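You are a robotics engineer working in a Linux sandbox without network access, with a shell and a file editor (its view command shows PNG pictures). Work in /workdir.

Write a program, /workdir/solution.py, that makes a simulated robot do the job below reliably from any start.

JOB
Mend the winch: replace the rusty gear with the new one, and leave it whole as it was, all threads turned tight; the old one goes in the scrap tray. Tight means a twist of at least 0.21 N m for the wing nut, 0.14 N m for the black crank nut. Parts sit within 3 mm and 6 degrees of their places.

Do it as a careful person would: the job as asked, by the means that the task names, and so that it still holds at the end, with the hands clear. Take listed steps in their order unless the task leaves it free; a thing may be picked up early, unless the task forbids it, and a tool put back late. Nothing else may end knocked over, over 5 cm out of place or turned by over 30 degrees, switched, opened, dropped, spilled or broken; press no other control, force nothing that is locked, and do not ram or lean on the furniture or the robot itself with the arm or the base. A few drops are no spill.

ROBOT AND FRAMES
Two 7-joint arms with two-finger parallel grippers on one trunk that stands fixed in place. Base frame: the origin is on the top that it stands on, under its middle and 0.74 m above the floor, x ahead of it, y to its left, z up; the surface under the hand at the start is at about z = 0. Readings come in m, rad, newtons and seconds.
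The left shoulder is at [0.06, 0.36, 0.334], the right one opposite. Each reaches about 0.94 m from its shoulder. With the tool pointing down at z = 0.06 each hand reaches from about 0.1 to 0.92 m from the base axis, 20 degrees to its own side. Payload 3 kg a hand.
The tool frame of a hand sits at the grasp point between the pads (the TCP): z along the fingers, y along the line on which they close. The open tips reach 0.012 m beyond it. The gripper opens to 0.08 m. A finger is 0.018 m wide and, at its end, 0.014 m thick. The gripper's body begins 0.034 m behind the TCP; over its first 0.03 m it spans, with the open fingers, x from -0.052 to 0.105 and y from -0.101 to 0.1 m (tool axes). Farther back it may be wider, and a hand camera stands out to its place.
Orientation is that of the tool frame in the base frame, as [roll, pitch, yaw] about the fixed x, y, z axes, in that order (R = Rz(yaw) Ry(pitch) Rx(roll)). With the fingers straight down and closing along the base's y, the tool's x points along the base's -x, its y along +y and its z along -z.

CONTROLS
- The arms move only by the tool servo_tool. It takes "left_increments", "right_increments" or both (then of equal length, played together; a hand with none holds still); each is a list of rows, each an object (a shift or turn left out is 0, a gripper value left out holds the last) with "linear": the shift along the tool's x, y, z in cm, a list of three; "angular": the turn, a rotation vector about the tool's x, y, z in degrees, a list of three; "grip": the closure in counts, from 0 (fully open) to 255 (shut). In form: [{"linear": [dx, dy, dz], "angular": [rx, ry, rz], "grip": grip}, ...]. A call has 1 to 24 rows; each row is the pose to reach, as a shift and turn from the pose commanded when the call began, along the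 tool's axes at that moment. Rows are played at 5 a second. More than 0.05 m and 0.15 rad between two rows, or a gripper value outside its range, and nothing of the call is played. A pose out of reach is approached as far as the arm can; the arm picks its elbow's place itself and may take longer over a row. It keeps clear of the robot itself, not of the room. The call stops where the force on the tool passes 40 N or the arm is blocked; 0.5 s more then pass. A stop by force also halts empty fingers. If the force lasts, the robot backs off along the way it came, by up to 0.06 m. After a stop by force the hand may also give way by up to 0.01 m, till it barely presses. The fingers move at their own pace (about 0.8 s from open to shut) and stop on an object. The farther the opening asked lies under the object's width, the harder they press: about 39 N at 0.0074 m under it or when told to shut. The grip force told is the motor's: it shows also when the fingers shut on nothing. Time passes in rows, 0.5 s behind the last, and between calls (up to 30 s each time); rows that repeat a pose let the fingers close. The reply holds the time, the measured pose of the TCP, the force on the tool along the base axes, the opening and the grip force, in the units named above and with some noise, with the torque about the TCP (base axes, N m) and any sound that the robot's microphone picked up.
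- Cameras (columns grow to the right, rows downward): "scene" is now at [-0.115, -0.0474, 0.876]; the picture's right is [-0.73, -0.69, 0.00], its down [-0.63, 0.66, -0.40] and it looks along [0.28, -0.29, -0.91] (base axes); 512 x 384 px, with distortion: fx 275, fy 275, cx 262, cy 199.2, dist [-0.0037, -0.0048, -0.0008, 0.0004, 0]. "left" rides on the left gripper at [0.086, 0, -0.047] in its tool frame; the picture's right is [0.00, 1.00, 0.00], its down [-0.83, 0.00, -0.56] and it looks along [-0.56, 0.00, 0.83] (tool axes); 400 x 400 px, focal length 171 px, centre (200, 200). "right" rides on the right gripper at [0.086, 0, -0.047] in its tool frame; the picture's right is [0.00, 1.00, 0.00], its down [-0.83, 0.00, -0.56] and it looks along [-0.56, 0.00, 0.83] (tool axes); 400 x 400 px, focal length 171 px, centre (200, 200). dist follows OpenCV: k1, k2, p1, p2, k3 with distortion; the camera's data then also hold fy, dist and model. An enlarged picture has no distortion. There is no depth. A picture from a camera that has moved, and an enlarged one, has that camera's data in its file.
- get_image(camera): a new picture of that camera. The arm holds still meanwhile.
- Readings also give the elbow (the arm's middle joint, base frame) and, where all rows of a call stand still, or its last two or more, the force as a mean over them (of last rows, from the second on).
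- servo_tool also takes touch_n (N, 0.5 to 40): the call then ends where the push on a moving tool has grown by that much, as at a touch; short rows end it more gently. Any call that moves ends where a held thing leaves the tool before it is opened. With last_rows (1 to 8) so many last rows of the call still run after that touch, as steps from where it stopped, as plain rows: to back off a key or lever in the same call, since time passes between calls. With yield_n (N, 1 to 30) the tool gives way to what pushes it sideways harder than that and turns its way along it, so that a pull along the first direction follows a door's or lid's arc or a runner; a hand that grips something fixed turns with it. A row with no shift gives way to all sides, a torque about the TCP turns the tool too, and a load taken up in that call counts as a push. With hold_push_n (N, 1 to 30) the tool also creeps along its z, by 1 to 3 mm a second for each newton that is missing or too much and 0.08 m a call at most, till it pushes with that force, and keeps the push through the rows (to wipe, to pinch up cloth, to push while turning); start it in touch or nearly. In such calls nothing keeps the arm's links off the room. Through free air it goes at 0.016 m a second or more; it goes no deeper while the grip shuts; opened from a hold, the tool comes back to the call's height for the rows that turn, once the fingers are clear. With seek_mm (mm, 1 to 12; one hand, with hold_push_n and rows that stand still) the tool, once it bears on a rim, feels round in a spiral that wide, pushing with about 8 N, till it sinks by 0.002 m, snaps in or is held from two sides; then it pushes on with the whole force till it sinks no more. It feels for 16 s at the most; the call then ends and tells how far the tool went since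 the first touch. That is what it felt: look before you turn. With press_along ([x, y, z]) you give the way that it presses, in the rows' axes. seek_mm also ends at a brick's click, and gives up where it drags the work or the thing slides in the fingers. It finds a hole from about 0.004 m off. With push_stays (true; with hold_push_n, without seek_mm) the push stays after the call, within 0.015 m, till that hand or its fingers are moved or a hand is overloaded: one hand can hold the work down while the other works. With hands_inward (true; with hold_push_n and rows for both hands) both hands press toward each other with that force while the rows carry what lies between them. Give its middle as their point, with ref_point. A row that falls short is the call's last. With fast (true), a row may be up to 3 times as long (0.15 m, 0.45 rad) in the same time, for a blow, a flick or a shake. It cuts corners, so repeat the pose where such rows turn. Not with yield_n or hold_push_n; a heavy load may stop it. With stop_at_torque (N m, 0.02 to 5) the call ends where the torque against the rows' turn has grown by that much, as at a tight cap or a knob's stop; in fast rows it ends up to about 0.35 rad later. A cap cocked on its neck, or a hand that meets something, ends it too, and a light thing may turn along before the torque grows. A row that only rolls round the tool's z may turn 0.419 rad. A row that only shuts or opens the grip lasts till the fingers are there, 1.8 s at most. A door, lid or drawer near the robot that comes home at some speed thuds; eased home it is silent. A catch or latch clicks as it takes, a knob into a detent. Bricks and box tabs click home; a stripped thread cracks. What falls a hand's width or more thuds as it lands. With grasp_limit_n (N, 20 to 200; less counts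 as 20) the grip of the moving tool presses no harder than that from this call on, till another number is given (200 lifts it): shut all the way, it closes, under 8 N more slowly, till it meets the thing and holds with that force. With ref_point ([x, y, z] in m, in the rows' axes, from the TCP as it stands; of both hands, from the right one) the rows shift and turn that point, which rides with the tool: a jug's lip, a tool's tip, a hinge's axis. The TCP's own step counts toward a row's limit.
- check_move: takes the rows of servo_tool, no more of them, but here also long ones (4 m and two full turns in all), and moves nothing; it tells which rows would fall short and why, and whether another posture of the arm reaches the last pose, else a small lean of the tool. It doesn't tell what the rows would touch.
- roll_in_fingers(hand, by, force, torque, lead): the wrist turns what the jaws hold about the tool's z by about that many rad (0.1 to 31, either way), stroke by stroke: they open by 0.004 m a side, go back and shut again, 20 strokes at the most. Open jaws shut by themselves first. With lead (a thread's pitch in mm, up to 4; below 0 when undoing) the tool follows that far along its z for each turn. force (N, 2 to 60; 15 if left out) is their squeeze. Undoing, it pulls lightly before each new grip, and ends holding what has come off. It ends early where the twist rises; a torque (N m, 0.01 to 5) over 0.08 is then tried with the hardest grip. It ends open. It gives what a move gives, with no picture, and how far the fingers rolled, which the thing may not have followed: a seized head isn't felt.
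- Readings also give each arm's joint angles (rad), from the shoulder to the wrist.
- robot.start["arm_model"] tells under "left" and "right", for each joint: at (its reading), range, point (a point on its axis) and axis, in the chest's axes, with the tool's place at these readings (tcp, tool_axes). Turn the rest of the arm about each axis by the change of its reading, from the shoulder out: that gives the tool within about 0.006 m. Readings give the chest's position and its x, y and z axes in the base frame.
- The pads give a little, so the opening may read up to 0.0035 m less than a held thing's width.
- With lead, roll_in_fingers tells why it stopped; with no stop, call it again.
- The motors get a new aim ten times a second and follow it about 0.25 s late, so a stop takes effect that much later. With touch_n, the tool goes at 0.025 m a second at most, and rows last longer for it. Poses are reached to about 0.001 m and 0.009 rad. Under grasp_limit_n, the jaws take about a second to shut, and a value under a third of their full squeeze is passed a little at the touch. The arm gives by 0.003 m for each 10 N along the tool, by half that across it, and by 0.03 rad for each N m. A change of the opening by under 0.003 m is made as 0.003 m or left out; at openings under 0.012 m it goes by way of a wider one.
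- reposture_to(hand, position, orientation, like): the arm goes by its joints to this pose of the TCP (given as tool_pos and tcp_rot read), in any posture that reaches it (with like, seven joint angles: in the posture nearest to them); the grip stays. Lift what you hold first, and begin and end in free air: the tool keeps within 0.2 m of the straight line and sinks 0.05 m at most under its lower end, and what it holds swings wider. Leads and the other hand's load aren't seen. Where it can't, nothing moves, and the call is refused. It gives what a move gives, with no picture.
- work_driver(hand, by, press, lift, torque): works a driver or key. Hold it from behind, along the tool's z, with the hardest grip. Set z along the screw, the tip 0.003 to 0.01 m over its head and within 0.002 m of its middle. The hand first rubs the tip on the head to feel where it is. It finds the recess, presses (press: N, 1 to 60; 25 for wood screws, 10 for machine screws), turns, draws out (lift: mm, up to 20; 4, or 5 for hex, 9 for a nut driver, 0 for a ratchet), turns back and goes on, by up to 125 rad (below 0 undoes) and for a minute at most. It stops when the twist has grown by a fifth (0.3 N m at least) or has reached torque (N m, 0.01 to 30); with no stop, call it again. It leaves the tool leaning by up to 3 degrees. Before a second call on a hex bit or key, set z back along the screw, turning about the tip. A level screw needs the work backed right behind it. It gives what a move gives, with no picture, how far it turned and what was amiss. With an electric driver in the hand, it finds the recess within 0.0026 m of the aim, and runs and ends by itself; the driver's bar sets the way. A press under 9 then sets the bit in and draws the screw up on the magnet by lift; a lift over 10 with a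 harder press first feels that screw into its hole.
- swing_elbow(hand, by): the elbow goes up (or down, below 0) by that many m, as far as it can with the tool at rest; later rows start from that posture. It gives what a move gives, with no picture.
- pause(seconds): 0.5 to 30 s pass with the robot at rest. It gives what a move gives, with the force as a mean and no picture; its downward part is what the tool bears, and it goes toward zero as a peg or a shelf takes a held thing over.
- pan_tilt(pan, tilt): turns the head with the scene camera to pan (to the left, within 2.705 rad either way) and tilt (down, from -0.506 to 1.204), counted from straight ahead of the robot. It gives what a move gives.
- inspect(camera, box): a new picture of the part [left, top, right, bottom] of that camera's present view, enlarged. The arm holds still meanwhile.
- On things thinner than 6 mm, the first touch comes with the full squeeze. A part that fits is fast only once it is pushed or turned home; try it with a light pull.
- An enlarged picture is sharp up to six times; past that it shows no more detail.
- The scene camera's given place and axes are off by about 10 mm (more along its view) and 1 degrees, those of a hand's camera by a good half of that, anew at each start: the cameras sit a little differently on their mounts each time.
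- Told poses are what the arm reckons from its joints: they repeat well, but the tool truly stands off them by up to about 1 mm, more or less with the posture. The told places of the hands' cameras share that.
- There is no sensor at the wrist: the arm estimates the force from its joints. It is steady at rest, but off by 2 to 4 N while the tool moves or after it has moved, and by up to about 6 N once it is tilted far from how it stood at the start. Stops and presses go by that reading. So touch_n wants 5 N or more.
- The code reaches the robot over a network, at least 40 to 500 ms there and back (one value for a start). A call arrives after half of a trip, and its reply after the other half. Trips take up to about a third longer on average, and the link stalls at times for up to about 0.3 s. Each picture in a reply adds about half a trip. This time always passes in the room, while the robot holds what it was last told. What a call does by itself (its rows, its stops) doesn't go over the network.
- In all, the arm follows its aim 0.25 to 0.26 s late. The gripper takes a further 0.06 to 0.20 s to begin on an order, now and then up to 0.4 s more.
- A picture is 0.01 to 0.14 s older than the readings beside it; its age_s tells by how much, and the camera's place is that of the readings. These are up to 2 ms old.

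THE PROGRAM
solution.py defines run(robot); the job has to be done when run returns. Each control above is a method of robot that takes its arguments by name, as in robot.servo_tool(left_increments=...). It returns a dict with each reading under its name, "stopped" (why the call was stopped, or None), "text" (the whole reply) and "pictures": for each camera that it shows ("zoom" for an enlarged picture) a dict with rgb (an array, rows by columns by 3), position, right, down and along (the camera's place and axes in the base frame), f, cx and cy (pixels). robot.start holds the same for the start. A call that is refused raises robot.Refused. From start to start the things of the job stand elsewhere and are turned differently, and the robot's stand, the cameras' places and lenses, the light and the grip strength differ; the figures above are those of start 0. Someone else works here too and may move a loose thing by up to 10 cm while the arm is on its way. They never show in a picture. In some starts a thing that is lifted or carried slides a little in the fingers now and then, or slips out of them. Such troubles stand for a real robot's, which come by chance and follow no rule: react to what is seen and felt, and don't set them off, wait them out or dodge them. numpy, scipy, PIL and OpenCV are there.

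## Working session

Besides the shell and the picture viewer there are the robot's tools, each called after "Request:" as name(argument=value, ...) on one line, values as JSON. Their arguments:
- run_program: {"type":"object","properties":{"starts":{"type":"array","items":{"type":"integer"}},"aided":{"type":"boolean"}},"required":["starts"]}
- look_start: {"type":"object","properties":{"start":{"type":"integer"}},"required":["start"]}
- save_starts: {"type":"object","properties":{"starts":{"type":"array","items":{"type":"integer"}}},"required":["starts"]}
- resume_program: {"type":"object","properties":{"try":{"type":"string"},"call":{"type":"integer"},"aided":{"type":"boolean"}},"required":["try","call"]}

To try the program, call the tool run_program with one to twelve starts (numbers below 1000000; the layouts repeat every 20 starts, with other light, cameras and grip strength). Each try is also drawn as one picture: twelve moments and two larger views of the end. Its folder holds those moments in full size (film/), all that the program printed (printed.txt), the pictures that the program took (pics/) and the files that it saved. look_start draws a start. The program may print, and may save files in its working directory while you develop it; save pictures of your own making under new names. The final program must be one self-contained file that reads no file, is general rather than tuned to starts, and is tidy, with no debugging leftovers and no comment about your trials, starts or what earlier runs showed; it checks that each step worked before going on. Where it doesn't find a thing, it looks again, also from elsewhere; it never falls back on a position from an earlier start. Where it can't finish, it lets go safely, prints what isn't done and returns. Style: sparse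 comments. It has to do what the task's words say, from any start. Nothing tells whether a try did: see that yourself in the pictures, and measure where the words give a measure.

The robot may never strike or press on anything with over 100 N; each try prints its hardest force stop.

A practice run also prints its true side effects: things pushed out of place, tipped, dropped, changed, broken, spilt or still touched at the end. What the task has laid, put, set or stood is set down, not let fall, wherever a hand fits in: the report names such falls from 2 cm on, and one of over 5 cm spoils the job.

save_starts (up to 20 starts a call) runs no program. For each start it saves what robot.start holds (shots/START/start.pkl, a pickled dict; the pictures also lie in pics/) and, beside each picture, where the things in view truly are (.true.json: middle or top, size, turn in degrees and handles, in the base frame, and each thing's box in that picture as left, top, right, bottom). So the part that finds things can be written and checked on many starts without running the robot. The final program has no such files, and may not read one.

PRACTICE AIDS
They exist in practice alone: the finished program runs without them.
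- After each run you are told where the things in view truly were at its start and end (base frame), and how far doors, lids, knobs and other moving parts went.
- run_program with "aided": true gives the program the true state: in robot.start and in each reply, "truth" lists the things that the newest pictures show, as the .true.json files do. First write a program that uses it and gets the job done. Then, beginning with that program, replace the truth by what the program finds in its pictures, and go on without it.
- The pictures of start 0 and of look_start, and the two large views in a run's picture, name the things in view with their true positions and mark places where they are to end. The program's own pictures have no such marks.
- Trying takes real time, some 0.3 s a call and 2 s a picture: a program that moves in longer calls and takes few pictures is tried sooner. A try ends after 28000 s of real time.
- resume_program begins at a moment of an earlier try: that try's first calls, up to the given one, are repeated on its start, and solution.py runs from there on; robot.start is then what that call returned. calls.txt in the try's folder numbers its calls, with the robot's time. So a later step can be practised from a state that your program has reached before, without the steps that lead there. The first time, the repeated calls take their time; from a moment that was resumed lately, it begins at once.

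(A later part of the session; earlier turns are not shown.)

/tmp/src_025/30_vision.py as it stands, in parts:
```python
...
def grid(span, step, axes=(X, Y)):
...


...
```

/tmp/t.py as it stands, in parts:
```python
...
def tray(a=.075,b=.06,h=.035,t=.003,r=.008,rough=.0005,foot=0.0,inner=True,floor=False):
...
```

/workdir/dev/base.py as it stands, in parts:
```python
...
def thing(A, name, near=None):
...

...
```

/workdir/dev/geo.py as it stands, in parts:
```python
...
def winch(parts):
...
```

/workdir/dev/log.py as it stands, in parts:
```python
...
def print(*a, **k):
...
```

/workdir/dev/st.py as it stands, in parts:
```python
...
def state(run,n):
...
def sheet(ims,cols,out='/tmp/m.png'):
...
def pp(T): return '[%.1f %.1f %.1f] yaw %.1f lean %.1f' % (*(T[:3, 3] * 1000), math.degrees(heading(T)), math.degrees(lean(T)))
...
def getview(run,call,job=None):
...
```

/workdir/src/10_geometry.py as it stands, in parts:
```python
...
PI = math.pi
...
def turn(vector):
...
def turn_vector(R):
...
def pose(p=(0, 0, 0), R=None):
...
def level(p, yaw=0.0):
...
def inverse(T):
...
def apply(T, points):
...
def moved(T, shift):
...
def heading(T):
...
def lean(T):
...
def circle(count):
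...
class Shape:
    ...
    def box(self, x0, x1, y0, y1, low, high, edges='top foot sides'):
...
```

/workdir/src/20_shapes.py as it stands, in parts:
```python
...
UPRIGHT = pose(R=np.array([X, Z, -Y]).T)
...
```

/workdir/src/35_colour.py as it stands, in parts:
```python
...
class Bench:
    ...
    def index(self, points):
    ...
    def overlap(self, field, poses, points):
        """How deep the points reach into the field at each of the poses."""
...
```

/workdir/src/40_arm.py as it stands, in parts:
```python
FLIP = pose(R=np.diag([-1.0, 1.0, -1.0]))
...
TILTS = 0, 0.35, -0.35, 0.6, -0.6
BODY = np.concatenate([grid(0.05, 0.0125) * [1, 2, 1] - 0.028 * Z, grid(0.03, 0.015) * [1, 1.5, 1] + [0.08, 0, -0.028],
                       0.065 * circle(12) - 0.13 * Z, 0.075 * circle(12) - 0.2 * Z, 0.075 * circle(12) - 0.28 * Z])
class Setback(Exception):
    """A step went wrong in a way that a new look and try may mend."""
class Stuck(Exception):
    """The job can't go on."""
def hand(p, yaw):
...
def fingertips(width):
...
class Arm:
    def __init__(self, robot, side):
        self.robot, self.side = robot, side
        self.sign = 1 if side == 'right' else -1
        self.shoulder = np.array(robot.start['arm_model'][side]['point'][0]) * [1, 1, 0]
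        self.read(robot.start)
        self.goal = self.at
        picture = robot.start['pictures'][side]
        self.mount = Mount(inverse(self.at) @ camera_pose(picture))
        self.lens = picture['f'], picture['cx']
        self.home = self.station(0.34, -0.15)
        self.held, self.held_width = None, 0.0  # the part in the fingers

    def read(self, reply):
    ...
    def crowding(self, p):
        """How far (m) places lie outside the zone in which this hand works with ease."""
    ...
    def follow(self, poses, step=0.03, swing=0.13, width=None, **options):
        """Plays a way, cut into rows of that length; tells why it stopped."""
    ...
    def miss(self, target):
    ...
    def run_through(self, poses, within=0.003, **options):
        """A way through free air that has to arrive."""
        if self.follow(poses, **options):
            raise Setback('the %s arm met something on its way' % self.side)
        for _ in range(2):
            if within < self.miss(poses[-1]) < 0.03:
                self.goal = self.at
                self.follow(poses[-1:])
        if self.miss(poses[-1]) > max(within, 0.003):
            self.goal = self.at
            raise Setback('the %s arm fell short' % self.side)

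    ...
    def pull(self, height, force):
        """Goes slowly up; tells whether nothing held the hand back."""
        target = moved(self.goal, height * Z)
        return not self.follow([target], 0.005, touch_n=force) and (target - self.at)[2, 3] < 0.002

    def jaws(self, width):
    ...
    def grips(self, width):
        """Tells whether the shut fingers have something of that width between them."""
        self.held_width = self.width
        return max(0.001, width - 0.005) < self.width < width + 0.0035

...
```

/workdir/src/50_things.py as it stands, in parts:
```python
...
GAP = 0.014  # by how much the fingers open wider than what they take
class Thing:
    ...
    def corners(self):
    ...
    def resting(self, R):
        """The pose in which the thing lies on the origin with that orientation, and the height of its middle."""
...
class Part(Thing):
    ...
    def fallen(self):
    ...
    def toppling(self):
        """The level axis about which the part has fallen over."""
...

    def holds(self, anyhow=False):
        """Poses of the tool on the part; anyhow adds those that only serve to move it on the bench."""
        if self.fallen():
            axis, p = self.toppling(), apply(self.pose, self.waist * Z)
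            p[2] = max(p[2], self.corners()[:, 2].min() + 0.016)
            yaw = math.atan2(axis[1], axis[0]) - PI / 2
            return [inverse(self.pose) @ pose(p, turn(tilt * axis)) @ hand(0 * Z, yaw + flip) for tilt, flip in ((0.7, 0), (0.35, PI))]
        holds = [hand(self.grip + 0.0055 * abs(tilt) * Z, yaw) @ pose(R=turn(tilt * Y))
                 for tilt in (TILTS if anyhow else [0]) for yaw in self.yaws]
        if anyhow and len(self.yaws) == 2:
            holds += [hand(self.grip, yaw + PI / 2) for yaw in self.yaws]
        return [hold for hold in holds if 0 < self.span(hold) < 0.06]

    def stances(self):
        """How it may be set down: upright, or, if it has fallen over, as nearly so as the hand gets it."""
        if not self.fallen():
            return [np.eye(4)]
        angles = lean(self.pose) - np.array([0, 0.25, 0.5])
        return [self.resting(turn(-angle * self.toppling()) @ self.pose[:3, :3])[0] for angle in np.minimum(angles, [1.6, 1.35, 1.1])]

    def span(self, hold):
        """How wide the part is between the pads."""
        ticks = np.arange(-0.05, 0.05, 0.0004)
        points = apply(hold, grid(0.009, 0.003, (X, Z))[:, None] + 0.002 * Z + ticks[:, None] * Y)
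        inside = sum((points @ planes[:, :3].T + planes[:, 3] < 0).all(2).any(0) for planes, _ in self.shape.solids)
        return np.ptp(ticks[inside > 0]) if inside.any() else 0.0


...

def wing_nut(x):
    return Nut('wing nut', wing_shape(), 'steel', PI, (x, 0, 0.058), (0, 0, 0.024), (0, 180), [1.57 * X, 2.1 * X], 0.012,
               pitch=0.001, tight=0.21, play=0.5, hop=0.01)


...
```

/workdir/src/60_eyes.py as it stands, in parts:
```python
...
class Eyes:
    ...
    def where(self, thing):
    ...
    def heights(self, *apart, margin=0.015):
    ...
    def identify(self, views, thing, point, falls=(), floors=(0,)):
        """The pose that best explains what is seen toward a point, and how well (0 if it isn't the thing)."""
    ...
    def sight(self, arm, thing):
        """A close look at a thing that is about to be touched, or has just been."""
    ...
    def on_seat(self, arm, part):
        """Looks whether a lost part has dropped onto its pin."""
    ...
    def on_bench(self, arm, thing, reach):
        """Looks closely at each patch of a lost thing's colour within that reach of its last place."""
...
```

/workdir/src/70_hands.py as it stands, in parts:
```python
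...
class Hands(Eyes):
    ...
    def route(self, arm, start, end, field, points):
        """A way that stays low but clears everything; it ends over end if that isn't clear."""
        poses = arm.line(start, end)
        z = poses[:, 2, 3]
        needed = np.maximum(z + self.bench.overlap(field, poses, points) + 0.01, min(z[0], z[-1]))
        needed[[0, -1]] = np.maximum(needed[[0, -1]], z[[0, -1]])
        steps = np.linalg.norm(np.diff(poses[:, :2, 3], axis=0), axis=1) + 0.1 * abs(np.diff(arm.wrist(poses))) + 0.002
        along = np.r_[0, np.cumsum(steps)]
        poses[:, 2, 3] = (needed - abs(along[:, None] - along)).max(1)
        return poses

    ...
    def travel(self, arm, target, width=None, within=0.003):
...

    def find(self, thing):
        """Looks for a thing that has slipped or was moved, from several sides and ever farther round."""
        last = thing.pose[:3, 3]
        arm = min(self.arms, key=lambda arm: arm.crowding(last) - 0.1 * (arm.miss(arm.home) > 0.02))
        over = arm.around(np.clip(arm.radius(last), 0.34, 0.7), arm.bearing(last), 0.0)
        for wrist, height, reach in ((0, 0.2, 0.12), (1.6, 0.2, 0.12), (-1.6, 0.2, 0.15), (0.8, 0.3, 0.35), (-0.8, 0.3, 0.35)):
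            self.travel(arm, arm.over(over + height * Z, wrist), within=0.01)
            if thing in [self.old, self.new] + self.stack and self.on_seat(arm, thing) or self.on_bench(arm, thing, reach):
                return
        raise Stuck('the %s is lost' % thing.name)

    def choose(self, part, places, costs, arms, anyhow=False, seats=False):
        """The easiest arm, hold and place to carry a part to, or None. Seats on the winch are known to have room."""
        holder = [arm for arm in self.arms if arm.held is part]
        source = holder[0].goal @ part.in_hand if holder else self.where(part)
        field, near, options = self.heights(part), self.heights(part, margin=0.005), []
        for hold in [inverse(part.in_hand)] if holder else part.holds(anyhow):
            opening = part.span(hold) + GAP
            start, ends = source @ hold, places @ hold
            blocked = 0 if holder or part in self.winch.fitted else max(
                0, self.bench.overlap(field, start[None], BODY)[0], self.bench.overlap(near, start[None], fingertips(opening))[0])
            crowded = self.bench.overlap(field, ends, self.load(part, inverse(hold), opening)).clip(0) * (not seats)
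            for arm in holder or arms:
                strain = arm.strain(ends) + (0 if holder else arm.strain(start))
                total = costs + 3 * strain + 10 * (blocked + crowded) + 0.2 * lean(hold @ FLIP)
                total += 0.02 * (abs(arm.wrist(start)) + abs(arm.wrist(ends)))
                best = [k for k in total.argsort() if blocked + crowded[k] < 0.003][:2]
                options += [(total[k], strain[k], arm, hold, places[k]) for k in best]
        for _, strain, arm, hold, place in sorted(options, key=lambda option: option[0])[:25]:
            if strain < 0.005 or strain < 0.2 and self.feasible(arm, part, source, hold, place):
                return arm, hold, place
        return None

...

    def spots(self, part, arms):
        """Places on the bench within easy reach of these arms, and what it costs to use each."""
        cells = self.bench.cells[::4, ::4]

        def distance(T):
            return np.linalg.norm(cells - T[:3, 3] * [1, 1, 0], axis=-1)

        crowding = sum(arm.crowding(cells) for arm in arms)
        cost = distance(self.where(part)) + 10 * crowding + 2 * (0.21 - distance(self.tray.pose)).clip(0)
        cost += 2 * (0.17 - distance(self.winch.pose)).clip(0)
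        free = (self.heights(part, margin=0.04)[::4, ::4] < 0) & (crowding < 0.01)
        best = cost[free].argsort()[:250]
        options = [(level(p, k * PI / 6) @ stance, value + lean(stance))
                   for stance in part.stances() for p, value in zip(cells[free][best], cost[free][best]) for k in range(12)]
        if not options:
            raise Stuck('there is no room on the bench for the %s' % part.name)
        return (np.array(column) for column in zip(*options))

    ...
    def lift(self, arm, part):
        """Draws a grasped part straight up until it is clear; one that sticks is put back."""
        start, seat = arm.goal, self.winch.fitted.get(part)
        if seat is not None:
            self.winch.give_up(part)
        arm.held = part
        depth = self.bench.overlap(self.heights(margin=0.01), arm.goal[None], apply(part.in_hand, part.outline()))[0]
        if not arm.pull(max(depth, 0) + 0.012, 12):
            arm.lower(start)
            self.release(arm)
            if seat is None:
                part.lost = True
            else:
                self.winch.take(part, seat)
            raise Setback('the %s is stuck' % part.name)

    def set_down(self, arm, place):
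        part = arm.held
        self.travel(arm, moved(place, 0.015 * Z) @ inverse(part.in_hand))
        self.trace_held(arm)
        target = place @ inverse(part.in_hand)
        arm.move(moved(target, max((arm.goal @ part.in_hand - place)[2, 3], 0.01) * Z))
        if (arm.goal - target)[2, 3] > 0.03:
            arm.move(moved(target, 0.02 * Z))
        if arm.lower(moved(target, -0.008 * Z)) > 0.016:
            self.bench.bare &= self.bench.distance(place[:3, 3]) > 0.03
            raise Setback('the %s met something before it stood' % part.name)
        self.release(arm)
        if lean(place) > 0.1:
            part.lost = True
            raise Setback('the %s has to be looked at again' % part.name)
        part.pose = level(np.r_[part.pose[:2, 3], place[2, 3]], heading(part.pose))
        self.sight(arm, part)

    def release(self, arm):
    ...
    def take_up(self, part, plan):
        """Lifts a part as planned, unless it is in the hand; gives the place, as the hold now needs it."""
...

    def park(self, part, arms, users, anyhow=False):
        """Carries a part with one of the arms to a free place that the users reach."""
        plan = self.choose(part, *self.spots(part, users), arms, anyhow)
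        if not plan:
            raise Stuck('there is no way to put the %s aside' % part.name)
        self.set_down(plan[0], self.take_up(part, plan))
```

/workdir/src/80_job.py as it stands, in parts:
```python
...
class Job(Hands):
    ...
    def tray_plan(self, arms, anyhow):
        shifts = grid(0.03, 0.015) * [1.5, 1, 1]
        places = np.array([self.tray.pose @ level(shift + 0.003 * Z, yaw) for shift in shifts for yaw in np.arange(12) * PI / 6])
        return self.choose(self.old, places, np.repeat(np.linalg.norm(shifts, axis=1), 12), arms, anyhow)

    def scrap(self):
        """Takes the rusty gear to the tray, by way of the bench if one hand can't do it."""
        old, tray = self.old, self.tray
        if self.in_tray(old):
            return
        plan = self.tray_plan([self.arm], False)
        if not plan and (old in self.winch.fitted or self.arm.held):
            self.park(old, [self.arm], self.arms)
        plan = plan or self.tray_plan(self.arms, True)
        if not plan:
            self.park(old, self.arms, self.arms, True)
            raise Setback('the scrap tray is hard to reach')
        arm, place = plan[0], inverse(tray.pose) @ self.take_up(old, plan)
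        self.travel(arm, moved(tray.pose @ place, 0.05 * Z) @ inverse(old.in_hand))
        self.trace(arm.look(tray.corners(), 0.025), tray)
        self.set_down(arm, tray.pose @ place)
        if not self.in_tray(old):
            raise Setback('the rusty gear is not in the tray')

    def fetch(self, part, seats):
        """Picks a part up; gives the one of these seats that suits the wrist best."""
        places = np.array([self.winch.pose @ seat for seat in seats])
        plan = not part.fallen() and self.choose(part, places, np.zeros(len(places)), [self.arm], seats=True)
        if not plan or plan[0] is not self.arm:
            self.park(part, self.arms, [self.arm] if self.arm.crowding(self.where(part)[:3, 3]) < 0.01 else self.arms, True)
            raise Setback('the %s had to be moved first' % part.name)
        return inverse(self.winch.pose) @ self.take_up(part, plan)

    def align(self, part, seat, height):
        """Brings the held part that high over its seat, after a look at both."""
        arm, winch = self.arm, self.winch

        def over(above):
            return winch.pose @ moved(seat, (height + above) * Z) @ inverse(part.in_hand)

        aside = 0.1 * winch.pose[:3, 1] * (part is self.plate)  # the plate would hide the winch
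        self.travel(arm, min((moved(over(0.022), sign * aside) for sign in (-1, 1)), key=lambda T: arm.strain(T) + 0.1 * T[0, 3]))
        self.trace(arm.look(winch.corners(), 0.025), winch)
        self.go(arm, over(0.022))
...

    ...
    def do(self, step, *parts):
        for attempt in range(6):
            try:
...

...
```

View /tmp/m.png

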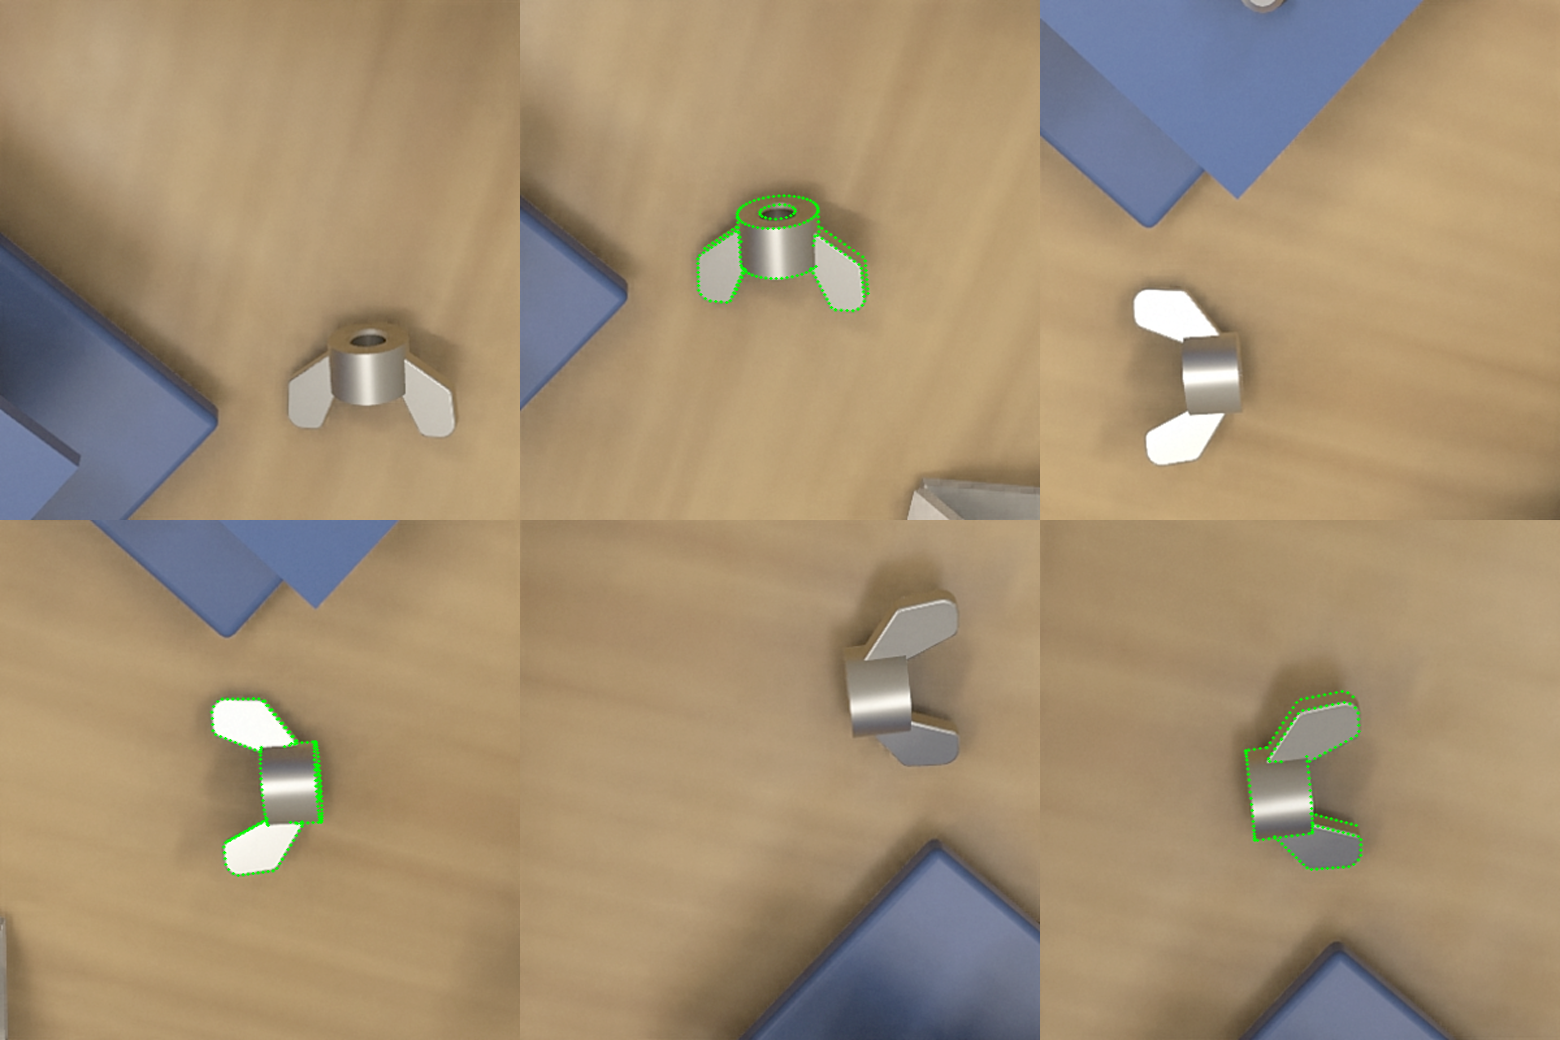

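```bash
cd /workdir; grep -h "left the tool" runs/*/log.txt | cut -c1-200; cp -r src /tmp/src_026; python3 - <<'E'
def sub(p,a,b):
    s=open(p).read(); assert s.count(a)==1,(p,a,s.count(a)); open(p,'w').write(s.replace(a,b))
A,T,E,H,J=('src/%s.py'%n for n in ('40_arm','50_things','60_eyes','70_hands','80_job'))
sub(A,'''        """A way through free air that has to arrive."""
        if self.follow''','''        """A way through free air that has to arrive; else the hand goes back."""
        start = self.goal
        if self.follow''')
sub(A,'''            self.goal = self.at
            raise Setback('the %s arm fell short' % self.side)''','''            self.goal = self.at
            self.follow([start, *poses[:np.argmin([self.miss(T) for T in poses])]][::-1])
            self.goal = self.at
            raise Setback('the %s arm fell short' % self.side)''')
sub(A,'''        target = moved(self.goal, height * Z)
        return not self.follow([target], 0.005, touch_n=force) and (target - self.at)[2, 3] < 0.002
''','''        target = moved(self.goal, height * Z)
        return not self.follow([target], 0.005, touch_n=force) and self.force[2] > -force
''')
sub(A,'''        """Tells whether the shut fingers have something of that width between them."""
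        self.held_width = self.width
        return max(0.001, width - 0.005) < self.width < width + 0.0035''','''        """Tells whether the shut fingers have something of up to that width between them."""
        self.held_width = self.width
        return 0.001 < self.width < width + 0.0035''')
s=open(T).read()
old=s[s.index('    def holds(self, anyhow=False):\n        """Poses of the tool on the part'):s.index('    def span(self, hold):')]
sub(T,old,'''    def holds(self, anyhow=False):
        """Poses of the tool on the part that serve to fit it or stand it up; with anyhow, only to move it on the bench."""
        frame, grip, yaws, rise = np.eye(4), self.grip, self.yaws, 0.0055
        ways = itertools.product(yaws, [0])
        if self.fallen():
            p, axis = apply(self.pose, self.waist * Z), self.toppling()
            p[2] = max(p[2], self.corners()[:, 2].min() + 0.013)
            frame, grip, yaws = inverse(self.pose) @ level(p, math.atan2(-axis[0], axis[1])), 0 * Z, ()
            ways = (0, 0.7), (PI, -0.35)
        if anyhow:
            ways = itertools.product(yaws if len(yaws) > 2 else np.arange(12) * PI / 6, TILTS)
        holds = [frame @ hand(grip + rise * abs(tilt) * Z, yaw) @ pose(R=turn(tilt * Y)) for yaw, tilt in ways]
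        return [hold for hold in holds if apply(inverse(hold), self.shape.corners())[:, 2].min() > -0.03 and 0 < self.span(hold) < 0.06]

    def stances(self, anyhow=False):
        """How it may be set down: upright, or, if it has fallen over, as nearly so as the hand gets it."""
        if not self.fallen():
            return [np.eye(4)]
        angles = [0] if anyhow else np.minimum(lean(self.pose) - np.array([0, 0.25, 0.5]), [1.6, 1.35, 1.1])
        return [self.resting(turn(-angle * self.toppling()) @ self.pose[:3, :3])[0] for angle in angles]

''')
sub(T,'''(0, 180), [1.57 * X, 2.1 * X], 0.012,
               pitch''','''(0, 180), falls, 0.012,
               pitch''')
sub(T,'''def wing_nut(x):
''','''def wing_nut(x):
    falls = [turn_vector(UPRIGHT[:3, :3] @ turn(roll * Z)) for roll in (-0.35, 0, 0.35)] + [2.1 * X]
''')
sub(H,'''points) + 0.01, min(z[0], z[-1]))''','''points) + 0.018, min(z[0], z[-1]))''')
s=open(H).read()
old=s[s.index('    def find(self, thing):'):s.index('    def choose(')]
sub(H,old,'''    def find(self, thing):
        """Looks for a thing that has slipped or was moved, from several sides and ever farther round."""
        last, cells = thing.pose[:3, 3], self.bench.cells
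        arm = min(self.arms, key=lambda arm: arm.crowding(last) - 0.1 * (arm.miss(arm.home) > 0.02))
        over = cells.reshape(-1, 3)[(self.bench.distance(last) + 10 * arm.crowding(cells)).argmin()]
        for wrist, height, reach in ((0, 0.2, 0.12), (1.6, 0.2, 0.12), (-1.6, 0.2, 0.15), (0.8, 0.3, 0.35), (-0.8, 0.3, 0.35)):
            with contextlib.suppress(Setback):
                self.travel(arm, arm.over(over + height * Z, wrist), within=0.01)
            if thing in [self.old, self.new] + self.stack and self.on_seat(arm, thing) or self.on_bench(arm, thing, reach):
                return
        raise Stuck('the %s is lost' % thing.name)

''')
sub(H,'''10 * (blocked + crowded) + 0.2 * lean(hold @ FLIP)
''','''10 * (blocked + crowded) + 0.2 * lean(start @ FLIP) + 2 * opening
''')
sub(H,'''    def spots(self, part, arms):''','''    def spots(self, part, arms, anyhow):''')
sub(H,'''for stance in part.stances() for p''','''for stance in part.stances(anyhow) for p''')
sub(H,'''max(depth, 0) + 0.012, 12)''','''max(depth, 0) + 0.018, 12)''')
sub(H,'''moved(place, 0.015 * Z) @''','''moved(place, 0.028 * Z) @''')
sub(H,'''        if lean(place) > 0.1:
            part.lost = True
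            raise Setback('the %s has to be looked at again' % part.name)
        part.pose = level(np.r_[part.pose[:2, 3], place[2, 3]], heading(part.pose))
        self.sight(arm, part)
''','''        part.lost = lean(place) > 0.1
        if part.lost:
            return self.find(part)
        part.pose = level(np.r_[part.pose[:2, 3], place[2, 3]], heading(part.pose))
        self.sight(arm, part)
''')
s=open(H).read()
old=s[s.index('    def park('):]
sub(H,old,'''    def park(self, part, arms, users):
        """Carries a part with one of the arms to a free place that the users reach."""
        for anyhow in (False, part not in self.winch.fitted):
            plan = self.choose(part, *self.spots(part, users, anyhow), arms, anyhow)
            if plan:
                return self.set_down(plan[0], self.take_up(part, plan))
        raise Stuck('there is no way to put the %s aside' % part.name)
''')
sub(J,'''        places = np.array([self.tray.pose @ level(shift + 0.003 * Z, yaw) for shift in shifts for yaw in np.arange(12) * PI / 6])
''','''        stance = self.old.stances(anyhow)[0]
        places = np.array([self.tray.pose @ level(shift + 0.004 * Z, yaw) @ stance for shift in shifts for yaw in np.arange(12) * PI / 6])
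''')
sub(J,'''            self.park(old, self.arms, self.arms, True)''','''            self.park(old, self.arms, self.arms)''')
s=open(J).read()
old=s[s.index('        places = np.array([self.winch.pose @ seat for seat in seats])'):s.index('    def align(')]
sub(J,old,'''        for _ in range(5):
            places = np.array([self.winch.pose @ seat for seat in seats])
            plan = not part.fallen() and self.choose(part, places, np.zeros(len(places)), [self.arm], seats=True)
            if plan and plan[0] is self.arm:
                return inverse(self.winch.pose) @ self.take_up(part, plan)
            self.park(part, self.arms, [self.arm] if self.arm.crowding(self.where(part)[:3, 3]) < 0.01 else self.arms)
        raise Stuck('the %s cannot be taken in the way it has to be fitted' % part.name)

''')
sub(J,'for attempt in range(6):','for attempt in range(8):')
E
cat > /tmp/t4.py <<'E'
exec(open('/workdir/dev/st.py').read())
import time
job=state('026_start116',12)
w=job.wings[0]
v=getview('026_start116',382,job)
q,w.pose=job.identify([v],w,np.array([.4209,.1502,.01]),w.falls)
print(pp(w.pose),w.pose[:3,2],w.toppling(),pp(job.winch.pose))
for h in w.holds(): 
    T=w.pose@h; print(pp(T@FLIP),'z',T[:3,2],'x',T[:3,0],w.span(h))
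    for st in w.stances(): print('    ',pp(st),pp(st@h@FLIP), apply(st@h,BODY)[:,2].min())
Job.feasible=lambda *a: True
for anyhow in (False,True):
    t=time.time(); p=job.choose(w,*job.spots(w,[job.arm],anyhow),job.arms,anyhow); print(len(w.holds(anyhow)),p and (p[0].side,pp(w.pose@p[1]@FLIP),w.span(p[1]),pp(p[2]),pp(p[2]@p[1]@FLIP)),time.time()-t)
for part in [job.new,job.crank,job.knob,job.plate,job.wings[1]]:
    print(part.name,len(part.holds()),len(part.holds(True)))
    for f in part.falls:
        part.pose=level([.4,0,0])@part.resting(turn(f))[0]
        print('  fall',f.round(2),len(part.holds(True)))
        for h in part.holds():
            print('     ',pp(part.pose@h@FLIP),'span %.1f'%(1000*part.span(h)),'body %.1f'%(1000*apply(part.pose@h,BODY)[:,2].min()),'tips %.1f'%(1000*apply(part.pose@h,fingertips(.03))[:,2].min()),[(round(math.degrees(lean(st))),round(math.degrees(lean(st@h@FLIP))),round(1000*apply(st@h,BODY)[:,2].min()),round(1000*apply(st@h,fingertips(.03))[:,2].min())) for st in part.stances()])
E
python3 /tmp/t4.py
```

```text
  #342 servo_tool left_=10 t759 [394.4 163.8 71.8] yaw -15.5 lean 0.2 f[ 3.  1. -0.] tq -0.10 w 0.0 q3 -0.05 q7 0.22 STOP row 7 (left hand): the held thing left the tool; the commanded pose is now theTraceback (most recent call last):
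  File "/tmp/t4.py", line 7, in <module>
    print(pp(w.pose),w.pose[:3,2],w.toppling(),pp(job.winch.pose))
          ~~^^^^^^^^
  File "<string>", line 27, in pp
TypeError: 'NoneType' object is not subscriptable
```

```bash
cd /workdir; sed -i 's/^w=job.wings\[0\]/w=job.wings[0]; w.falls=job.wings[1].falls=wing_nut(0).falls/' /tmp/t4.py; python3 /tmp/t4.py
```

```text
[415.8 157.5 7.4] yaw 39.3 lean 89.1 [ 0.3462 -0.9381  0.0154] [0.9363 0.3512 0.    ] [305.7 74.7 0.0] yaw -117.3 lean 0.0
[419.9 146.3 16.9] yaw -69.4 lean 40.1 z [-0.2262  0.6032 -0.7648] x [-0.2686  0.7161  0.6442] 0.030799999999999814
     [0.1 0.0 0.0] yaw 39.6 lean 0.3 [-3.2 8.7 12.2] yaw -69.4 lean 49.0 -0.052483807486431236
     [-1.3 3.2 1.8] yaw 39.5 lean 14.3 [-3.4 8.8 15.9] yaw -69.4 lean 34.7 -0.023693099933879337
     [-2.3 6.0 3.6] yaw 39.5 lean 28.6 [-3.2 8.1 18.6] yaw -69.4 lean 20.4 0.006615491818697937
[419.9 146.3 14.9] yaw 110.6 lean 20.1 z [-0.1204  0.3211 -0.9394] x [ 0.3299 -0.8795 -0.3429] 0.03119999999999981
     [0.1 0.0 0.0] yaw 39.6 lean 0.3 [-2.5 6.9 12.2] yaw 110.6 lean 69.1 -0.024542001175608022
     [-1.3 3.2 1.8] yaw 39.5 lean 14.3 [-2.8 7.0 15.4] yaw 110.6 lean 54.7 -0.009285454136349774
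     [-2.3 6.0 3.6] yaw 39.5 lean 28.6 [-2.6 6.5 17.7] yaw 110.6 lean 40.4 0.006593179469543754
2 None 0.4482593536376953
60 None 2.382178783416748
new gear 6 30
  fall [1.6 0.  0. ] 22
      [400.0 -18.5 16.9] yaw -90.0 lean 40.1 span 20.8 body 6.1 tips 2.6 [(0, 52, -7, 48), (14, 37, 20, 50), (29, 23, 46, 49)]
      [400.0 -18.5 14.9] yaw 90.0 lean 20.1 span 20.8 body 3.5 tips 1.5 [(0, 72, 23, 50), (14, 57, 37, 51), (29, 43, 49, 48)]
crank 2 40
  fall [0.   1.57 0.  ] 41
      [397.0 -34.9 19.1] yaw 0.0 lean 40.1 span 30.4 body 8.3 tips 4.9 [(0, 50, -46, 6), (14, 36, -17, 10), (29, 21, 13, 13)]
      [397.0 -34.9 17.1] yaw 180.0 lean 20.1 span 30.4 body 5.7 tips 3.7 [(0, 70, -17, 8), (14, 56, -2, 10), (29, 41, 14, 12)]
  fall [-0.   -1.57 -0.  ] 41
      [403.0 -34.9 19.1] yaw 180.0 lean 40.1 span 30.4 body 8.3 tips 4.9 [(0, 50, -46, 6), (14, 36, -17, 10), (29, 21, 13, 13)]
      [403.0 -34.9 17.1] yaw -0.0 lean 20.1 span 30.4 body 5.7 tips 3.7 [(0, 70, -17, 8), (14, 56, -2, 10), (29, 41, 14, 12)]
black nut 12 60
  fall [1.57 0.   0.  ] 60
      [400.0 -2.6 18.4] yaw -90.0 lean 40.1 span 28.8 body 7.6 tips 4.2 [(0, 50, -56, -4), (14, 36, -27, 0), (29, 21, 4, 4)]
      [400.0 -2.6 16.4] yaw 90.0 lean 20.1 span 28.8 body 5.0 tips 3.0 [(0, 70, -27, -2), (14, 56, -12, 0), (29, 41, 5, 2)]
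  fall [3.14 0.   0.  ] 60
      [400.0 -0.0 16.9] yaw -90.0 lean 40.1 span 28.8 body 6.1 tips 2.6 [(88, 52, -54, 1), (103, 37, -26, 4), (117, 23, 4, 7)]
      [400.0 -0.0 14.9] yaw 90.0 lean 20.1 span 28.8 body 3.5 tips 1.5 [(88, 72, -24, 2), (103, 57, -10, 4), (117, 43, 6, 6)]
cover plate 2 20
wing nut 2 48
  fall [ 1.55  0.27 -0.27] 60
      [400.0 -2.6 16.9] yaw -90.0 lean 40.1 span 30.8 body 6.1 tips 2.6 [(0, 50, -54, -2), (14, 36, -25, 2), (29, 21, 5, 5)]
      [400.0 -2.6 14.9] yaw 90.0 lean 20.1 span 30.8 body 3.5 tips 1.5 [(0, 70, -25, 0), (14, 56, -10, 2), (29, 41, 6, 3)]
  fall [1.57 0.   0.  ] 60
      [400.0 -2.6 16.9] yaw -90.0 lean 40.1 span 32.8 body 6.1 tips 2.6 [(0, 50, -54, -2), (14, 36, -25, 2), (29, 21, 5, 5)]
      [400.0 -2.6 14.9] yaw 90.0 lean 20.1 span 32.8 body 3.5 tips 1.5 [(0, 70, -25, 0), (14, 56, -10, 2), (29, 41, 6, 3)]
  fall [ 1.55 -0.27  0.27] 60
      [400.0 -2.6 16.8] yaw -90.0 lean 40.1 span 30.8 body 6.1 tips 2.6 [(0, 50, -54, -2), (14, 36, -25, 2), (29, 21, 5, 5)]
      [400.0 -2.6 14.9] yaw 90.0 lean 20.1 span 30.8 body 3.5 tips 1.5 [(0, 70, -25, 0), (14, 56, -10, 2), (29, 41, 6, 3)]
  fall [2.1 0.  0. ] 60
      [400.0 -3.7 16.9] yaw -90.0 lean 40.1 span 32.0 body 6.1 tips 2.6 [(29, 52, -55, 0), (43, 37, -28, 2), (57, 23, 1, 4)]
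      [400.0 -3.7 14.9] yaw 90.0 lean 20.1 span 32.0 body 3.5 tips 1.5 [(29, 72, -25, 2), (43, 57, -11, 2), (57, 43, 3, 3)]
```

```bash
cd /workdir; cat > /tmp/t5.py <<'E'
exec(open('/tmp/t4.py').read().split("for h in w.holds()")[0])
import matplotlib; matplotlib.use('Agg'); import matplotlib.pyplot as plt
F=job.heights(w); N=job.heights(w,margin=.005)
for h in w.holds(True):
    T=w.pose@h; b=job.bench.overlap(F,T[None],BODY)[0]; f=job.bench.overlap(N,T[None],fingertips(w.span(h)+GAP))[0]
    if b<.03: print(pp(T@FLIP),T[:3,2].round(2),'%.0f %.0f'%(b*1000,f*1000))
fig,ax=plt.subplots(1,2,figsize=(14,8))
for a,f in zip(ax,(job.heights(w,margin=0),F)):
    im=a.imshow(f.T,origin='lower',extent=(-.15,.8,-1,1),vmin=-.005,vmax=.15); a.set_xlim(.1,.7); a.set_ylim(-.2,.45); a.plot(*w.pose[:2,3],'r+')
plt.colorbar(im); plt.tight_layout(); plt.savefig('/tmp/m.png',dpi=80)
E
python3 /tmp/t5.py
```

```text
[415.8 157.5 7.4] yaw 39.3 lean 89.1 [ 0.3462 -0.9381  0.0154] [0.9363 0.3512 0.    ] [305.7 74.7 0.0] yaw -117.3 lean 0.0Traceback (most recent call last):
  File "/tmp/t5.py", line 2, in <module>
    import matplotlib; matplotlib.use('Agg'); import matplotlib.pyplot as plt
    ^^^^^^^^^^^^^^^^^
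ModuleNotFoundError: No module named 'matplotlib'
```

View /tmp/m.png

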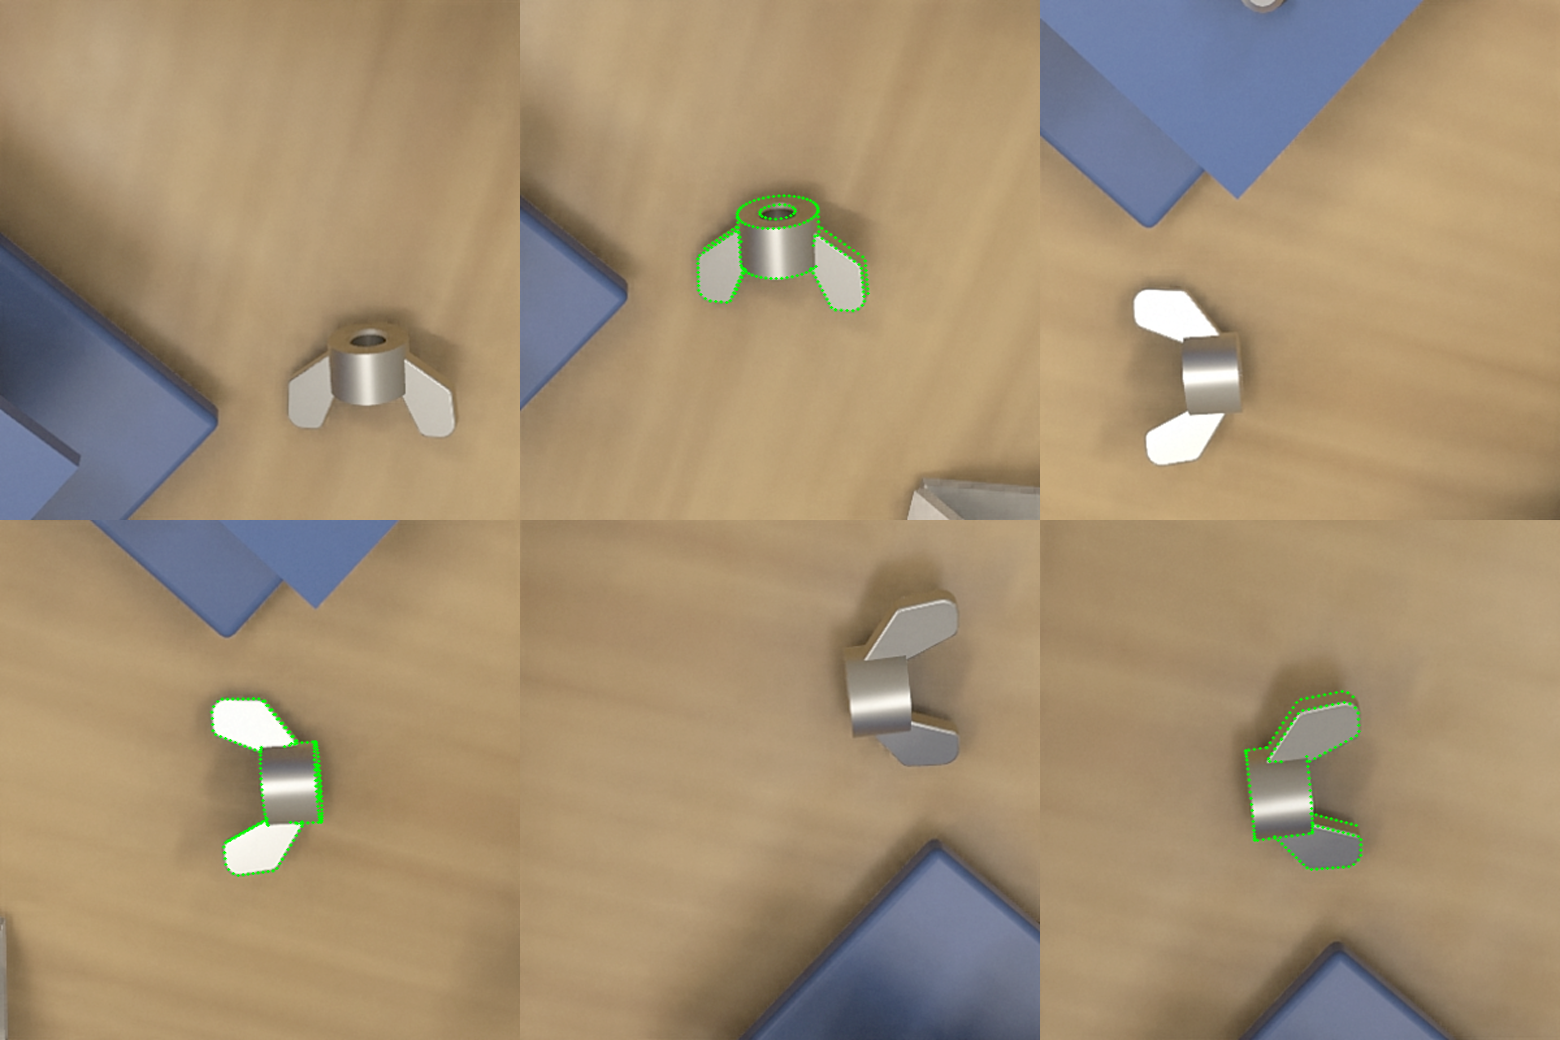

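View /workdir/runs/026_start116/film.png

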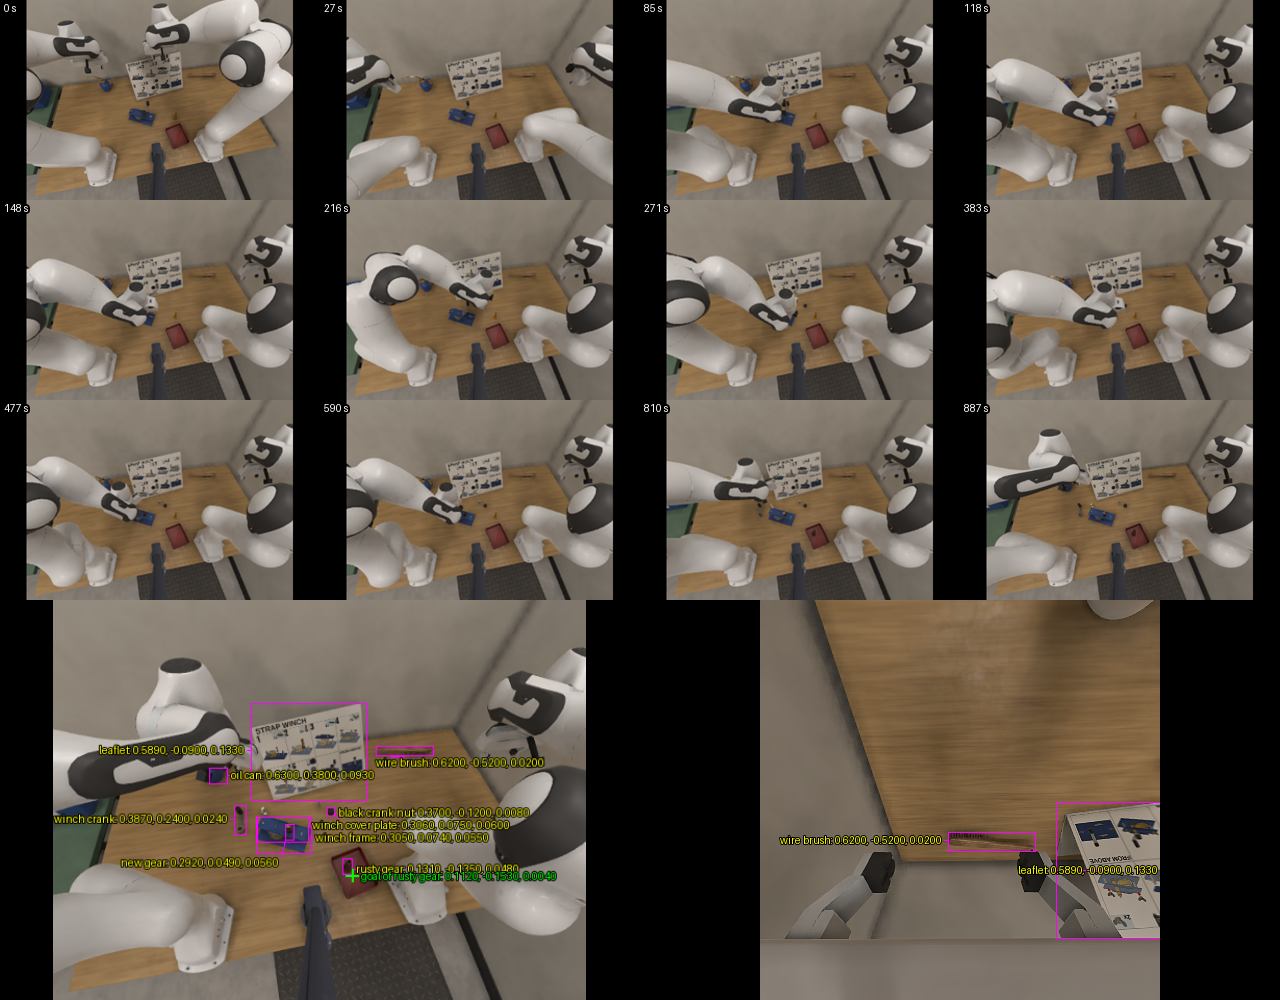

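```bash
cd /workdir; cat >> dev/st.py <<'E'
def fieldmap(f,marks=(),box=(-.05,.75,-.5,.5),sc=4):
    im=cv2.applyColorMap(((f+.005)/.15*255).clip(0,255).astype(np.uint8),cv2.COLORMAP_TURBO)[:,:,::-1]
    im=cv2.resize(im,None,fx=sc,fy=sc,interpolation=cv2.INTER_NEAREST)
    def px(p): return int(((p[1]+1)/.005+.5)*sc),int(((p[0]+.15)/.005+.5)*sc)
    for p in marks: cv2.circle(im,px(p),2,(255,255,255),-1)
    (a,b),(c,d)=px((box[0],box[2])),px((box[1],box[3]))
    return im[b:d,a:c][::-1,::-1].copy()
E
cat > /tmp/t5.py <<'E'
exec(open('/tmp/t4.py').read().split("for h in w.holds()")[0])
F=job.heights(w); N=job.heights(w,margin=.005)
R=[]
for h in w.holds(True):
    T=w.pose@h; b=job.bench.overlap(F,T[None],BODY)[0]; f=job.bench.overlap(N,T[None],fingertips(w.span(h)+GAP))[0]
    R.append((b,f,T,job.bench.overlap(N,T[None],BODY)[0]))
R.sort(key=lambda r:r[0])
for b,f,T,n in R[:8]: print(pp(T@FLIP),T[:3,2].round(2),'%.0f %.0f %.0f'%(b*1000,f*1000,n*1000))
sheet([fieldmap(job.heights(w,margin=0),[w.pose[:3,3]]),fieldmap(F,apply(R[0][2],BODY))],2)
E
python3 /tmp/t5.py
```

```text
[415.8 157.5 7.4] yaw 39.3 lean 89.1 [ 0.3462 -0.9381  0.0154] [0.9363 0.3512 0.    ] [305.7 74.7 0.0] yaw -117.3 lean 0.0
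[419.9 146.3 14.9] yaw -9.4 lean 20.1 [-0.34  0.06 -0.94] 9 -7 5
[419.9 146.3 14.9] yaw -39.4 lean 20.1 [-0.26  0.22 -0.94] 16 2 12
[419.9 146.3 13.0] yaw -39.4 lean 0.0 [ 0. -0. -1.] 25 7 25
[419.9 146.3 13.0] yaw -9.4 lean 0.0 [ 0. -0. -1.] 25 -7 25
[419.9 146.3 14.9] yaw -159.4 lean 20.1 [ 0.32  0.12 -0.94] 34 -7 34
[419.9 146.3 14.9] yaw -69.4 lean 20.1 [ 0.12 -0.32 -0.94] 38 29 37
[419.9 146.3 14.9] yaw 110.6 lean 20.1 [ 0.12 -0.32 -0.94] 38 29 33
[419.9 146.3 13.0] yaw -69.4 lean 0.0 [ 0. -0. -1.] 41 7 25
```

View /tmp/m.png

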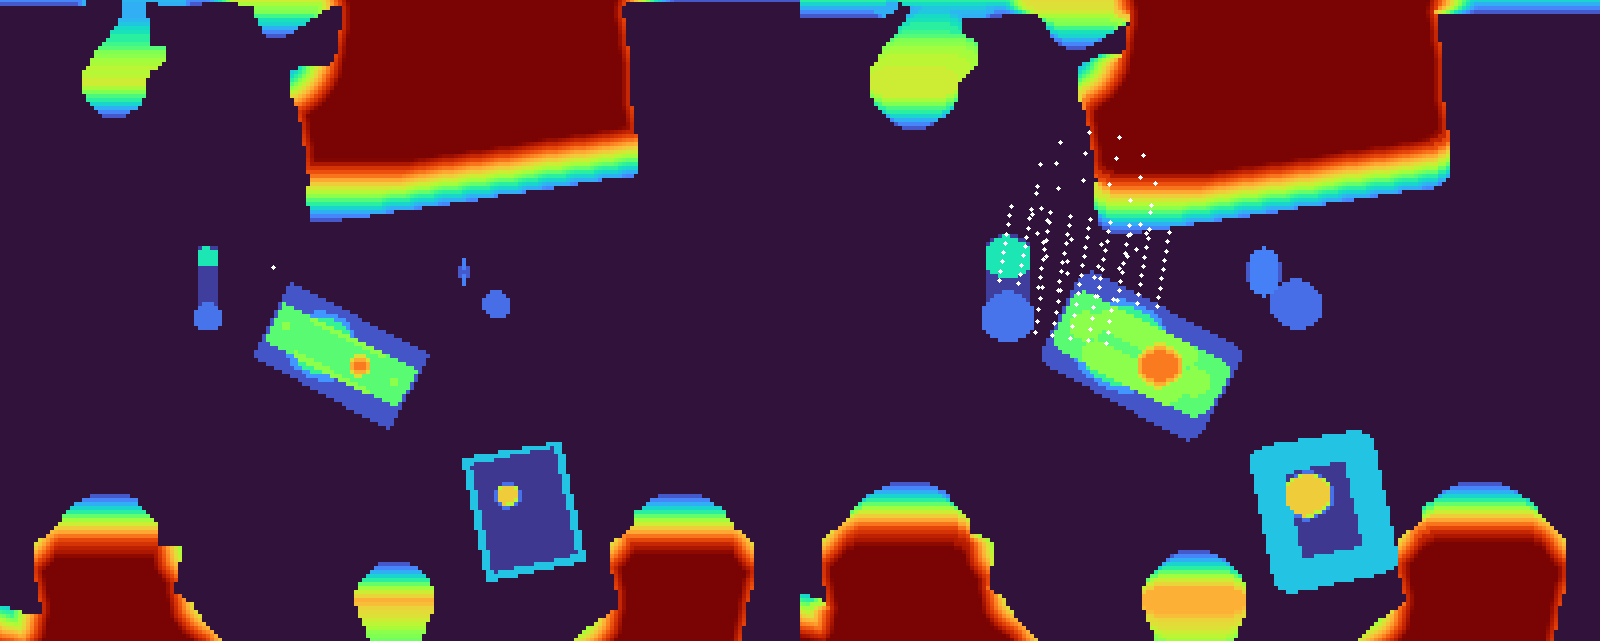

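```bash
cd /workdir; cat > /tmp/t6.py <<'E'
exec(open('/workdir/dev/st.py').read())
def body(z): return np.concatenate([grid(0.05, 0.0125) * [1, 2, 1] - z * Z, grid(0.03, 0.015) * [1, 1.5, 1] + [0.08, 0, -z], 0.065 * circle(12) - 0.13 * Z, 0.075 * circle(12) - 0.2 * Z, 0.075 * circle(12) - 0.28 * Z])
ims=[]
for run,step in (('026_start116',12),('026_start105',12),('026_start105',14)):
  job=state(run,step)
  for name,ny,tilts,m,bz,z0 in (('now',12,TILTS,.015,.028,.013),('fine',24,(0,.17,-.17,.35,-.35,.5,.65),.005,.032,.015)):
    F=job.heights(margin=m); N=job.heights(margin=.005); N0=job.heights(margin=0); B=body(bz)
    H=np.array([hand((z0+.0055*abs(t))*Z,y)@pose(R=turn(t*Y)) for y in np.arange(ny)*2*PI/ny for t in tilts])
    ok=[];bad=[]
    for d in grid(.16,.01):
        p=job.winch.pose[:3,3]+d; i=job.bench.index(p); h=N[i[0],i[1]]
        if h>.012: continue
        P=H.copy(); P[:,:3,3]+=p+max(N0[i[0],i[1]],0)*Z
        b=np.maximum(job.bench.overlap(F,P,B),job.bench.overlap(N if m>.01 else N0,P,fingertips(.02+.014)))
        (ok if b.min()<.003 else bad).append(p)
    print(run,step,name,len(ok),len(bad))
    c=job.winch.pose[:3,3]
    ims.append(fieldmap(N0,bad,(c[0]-.2,c[0]+.2,c[1]-.2,c[1]+.2),6))
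sheet(ims[::2]+ims[1::2],3)
E
python3 /tmp/t6.py
```

```text
026_start116 12 now 377 543
026_start116 12 fine 824 96
026_start105 12 now 280 518
026_start105 12 fine 553 245
026_start105 14 now 305 503
026_start105 14 fine 538 270
```

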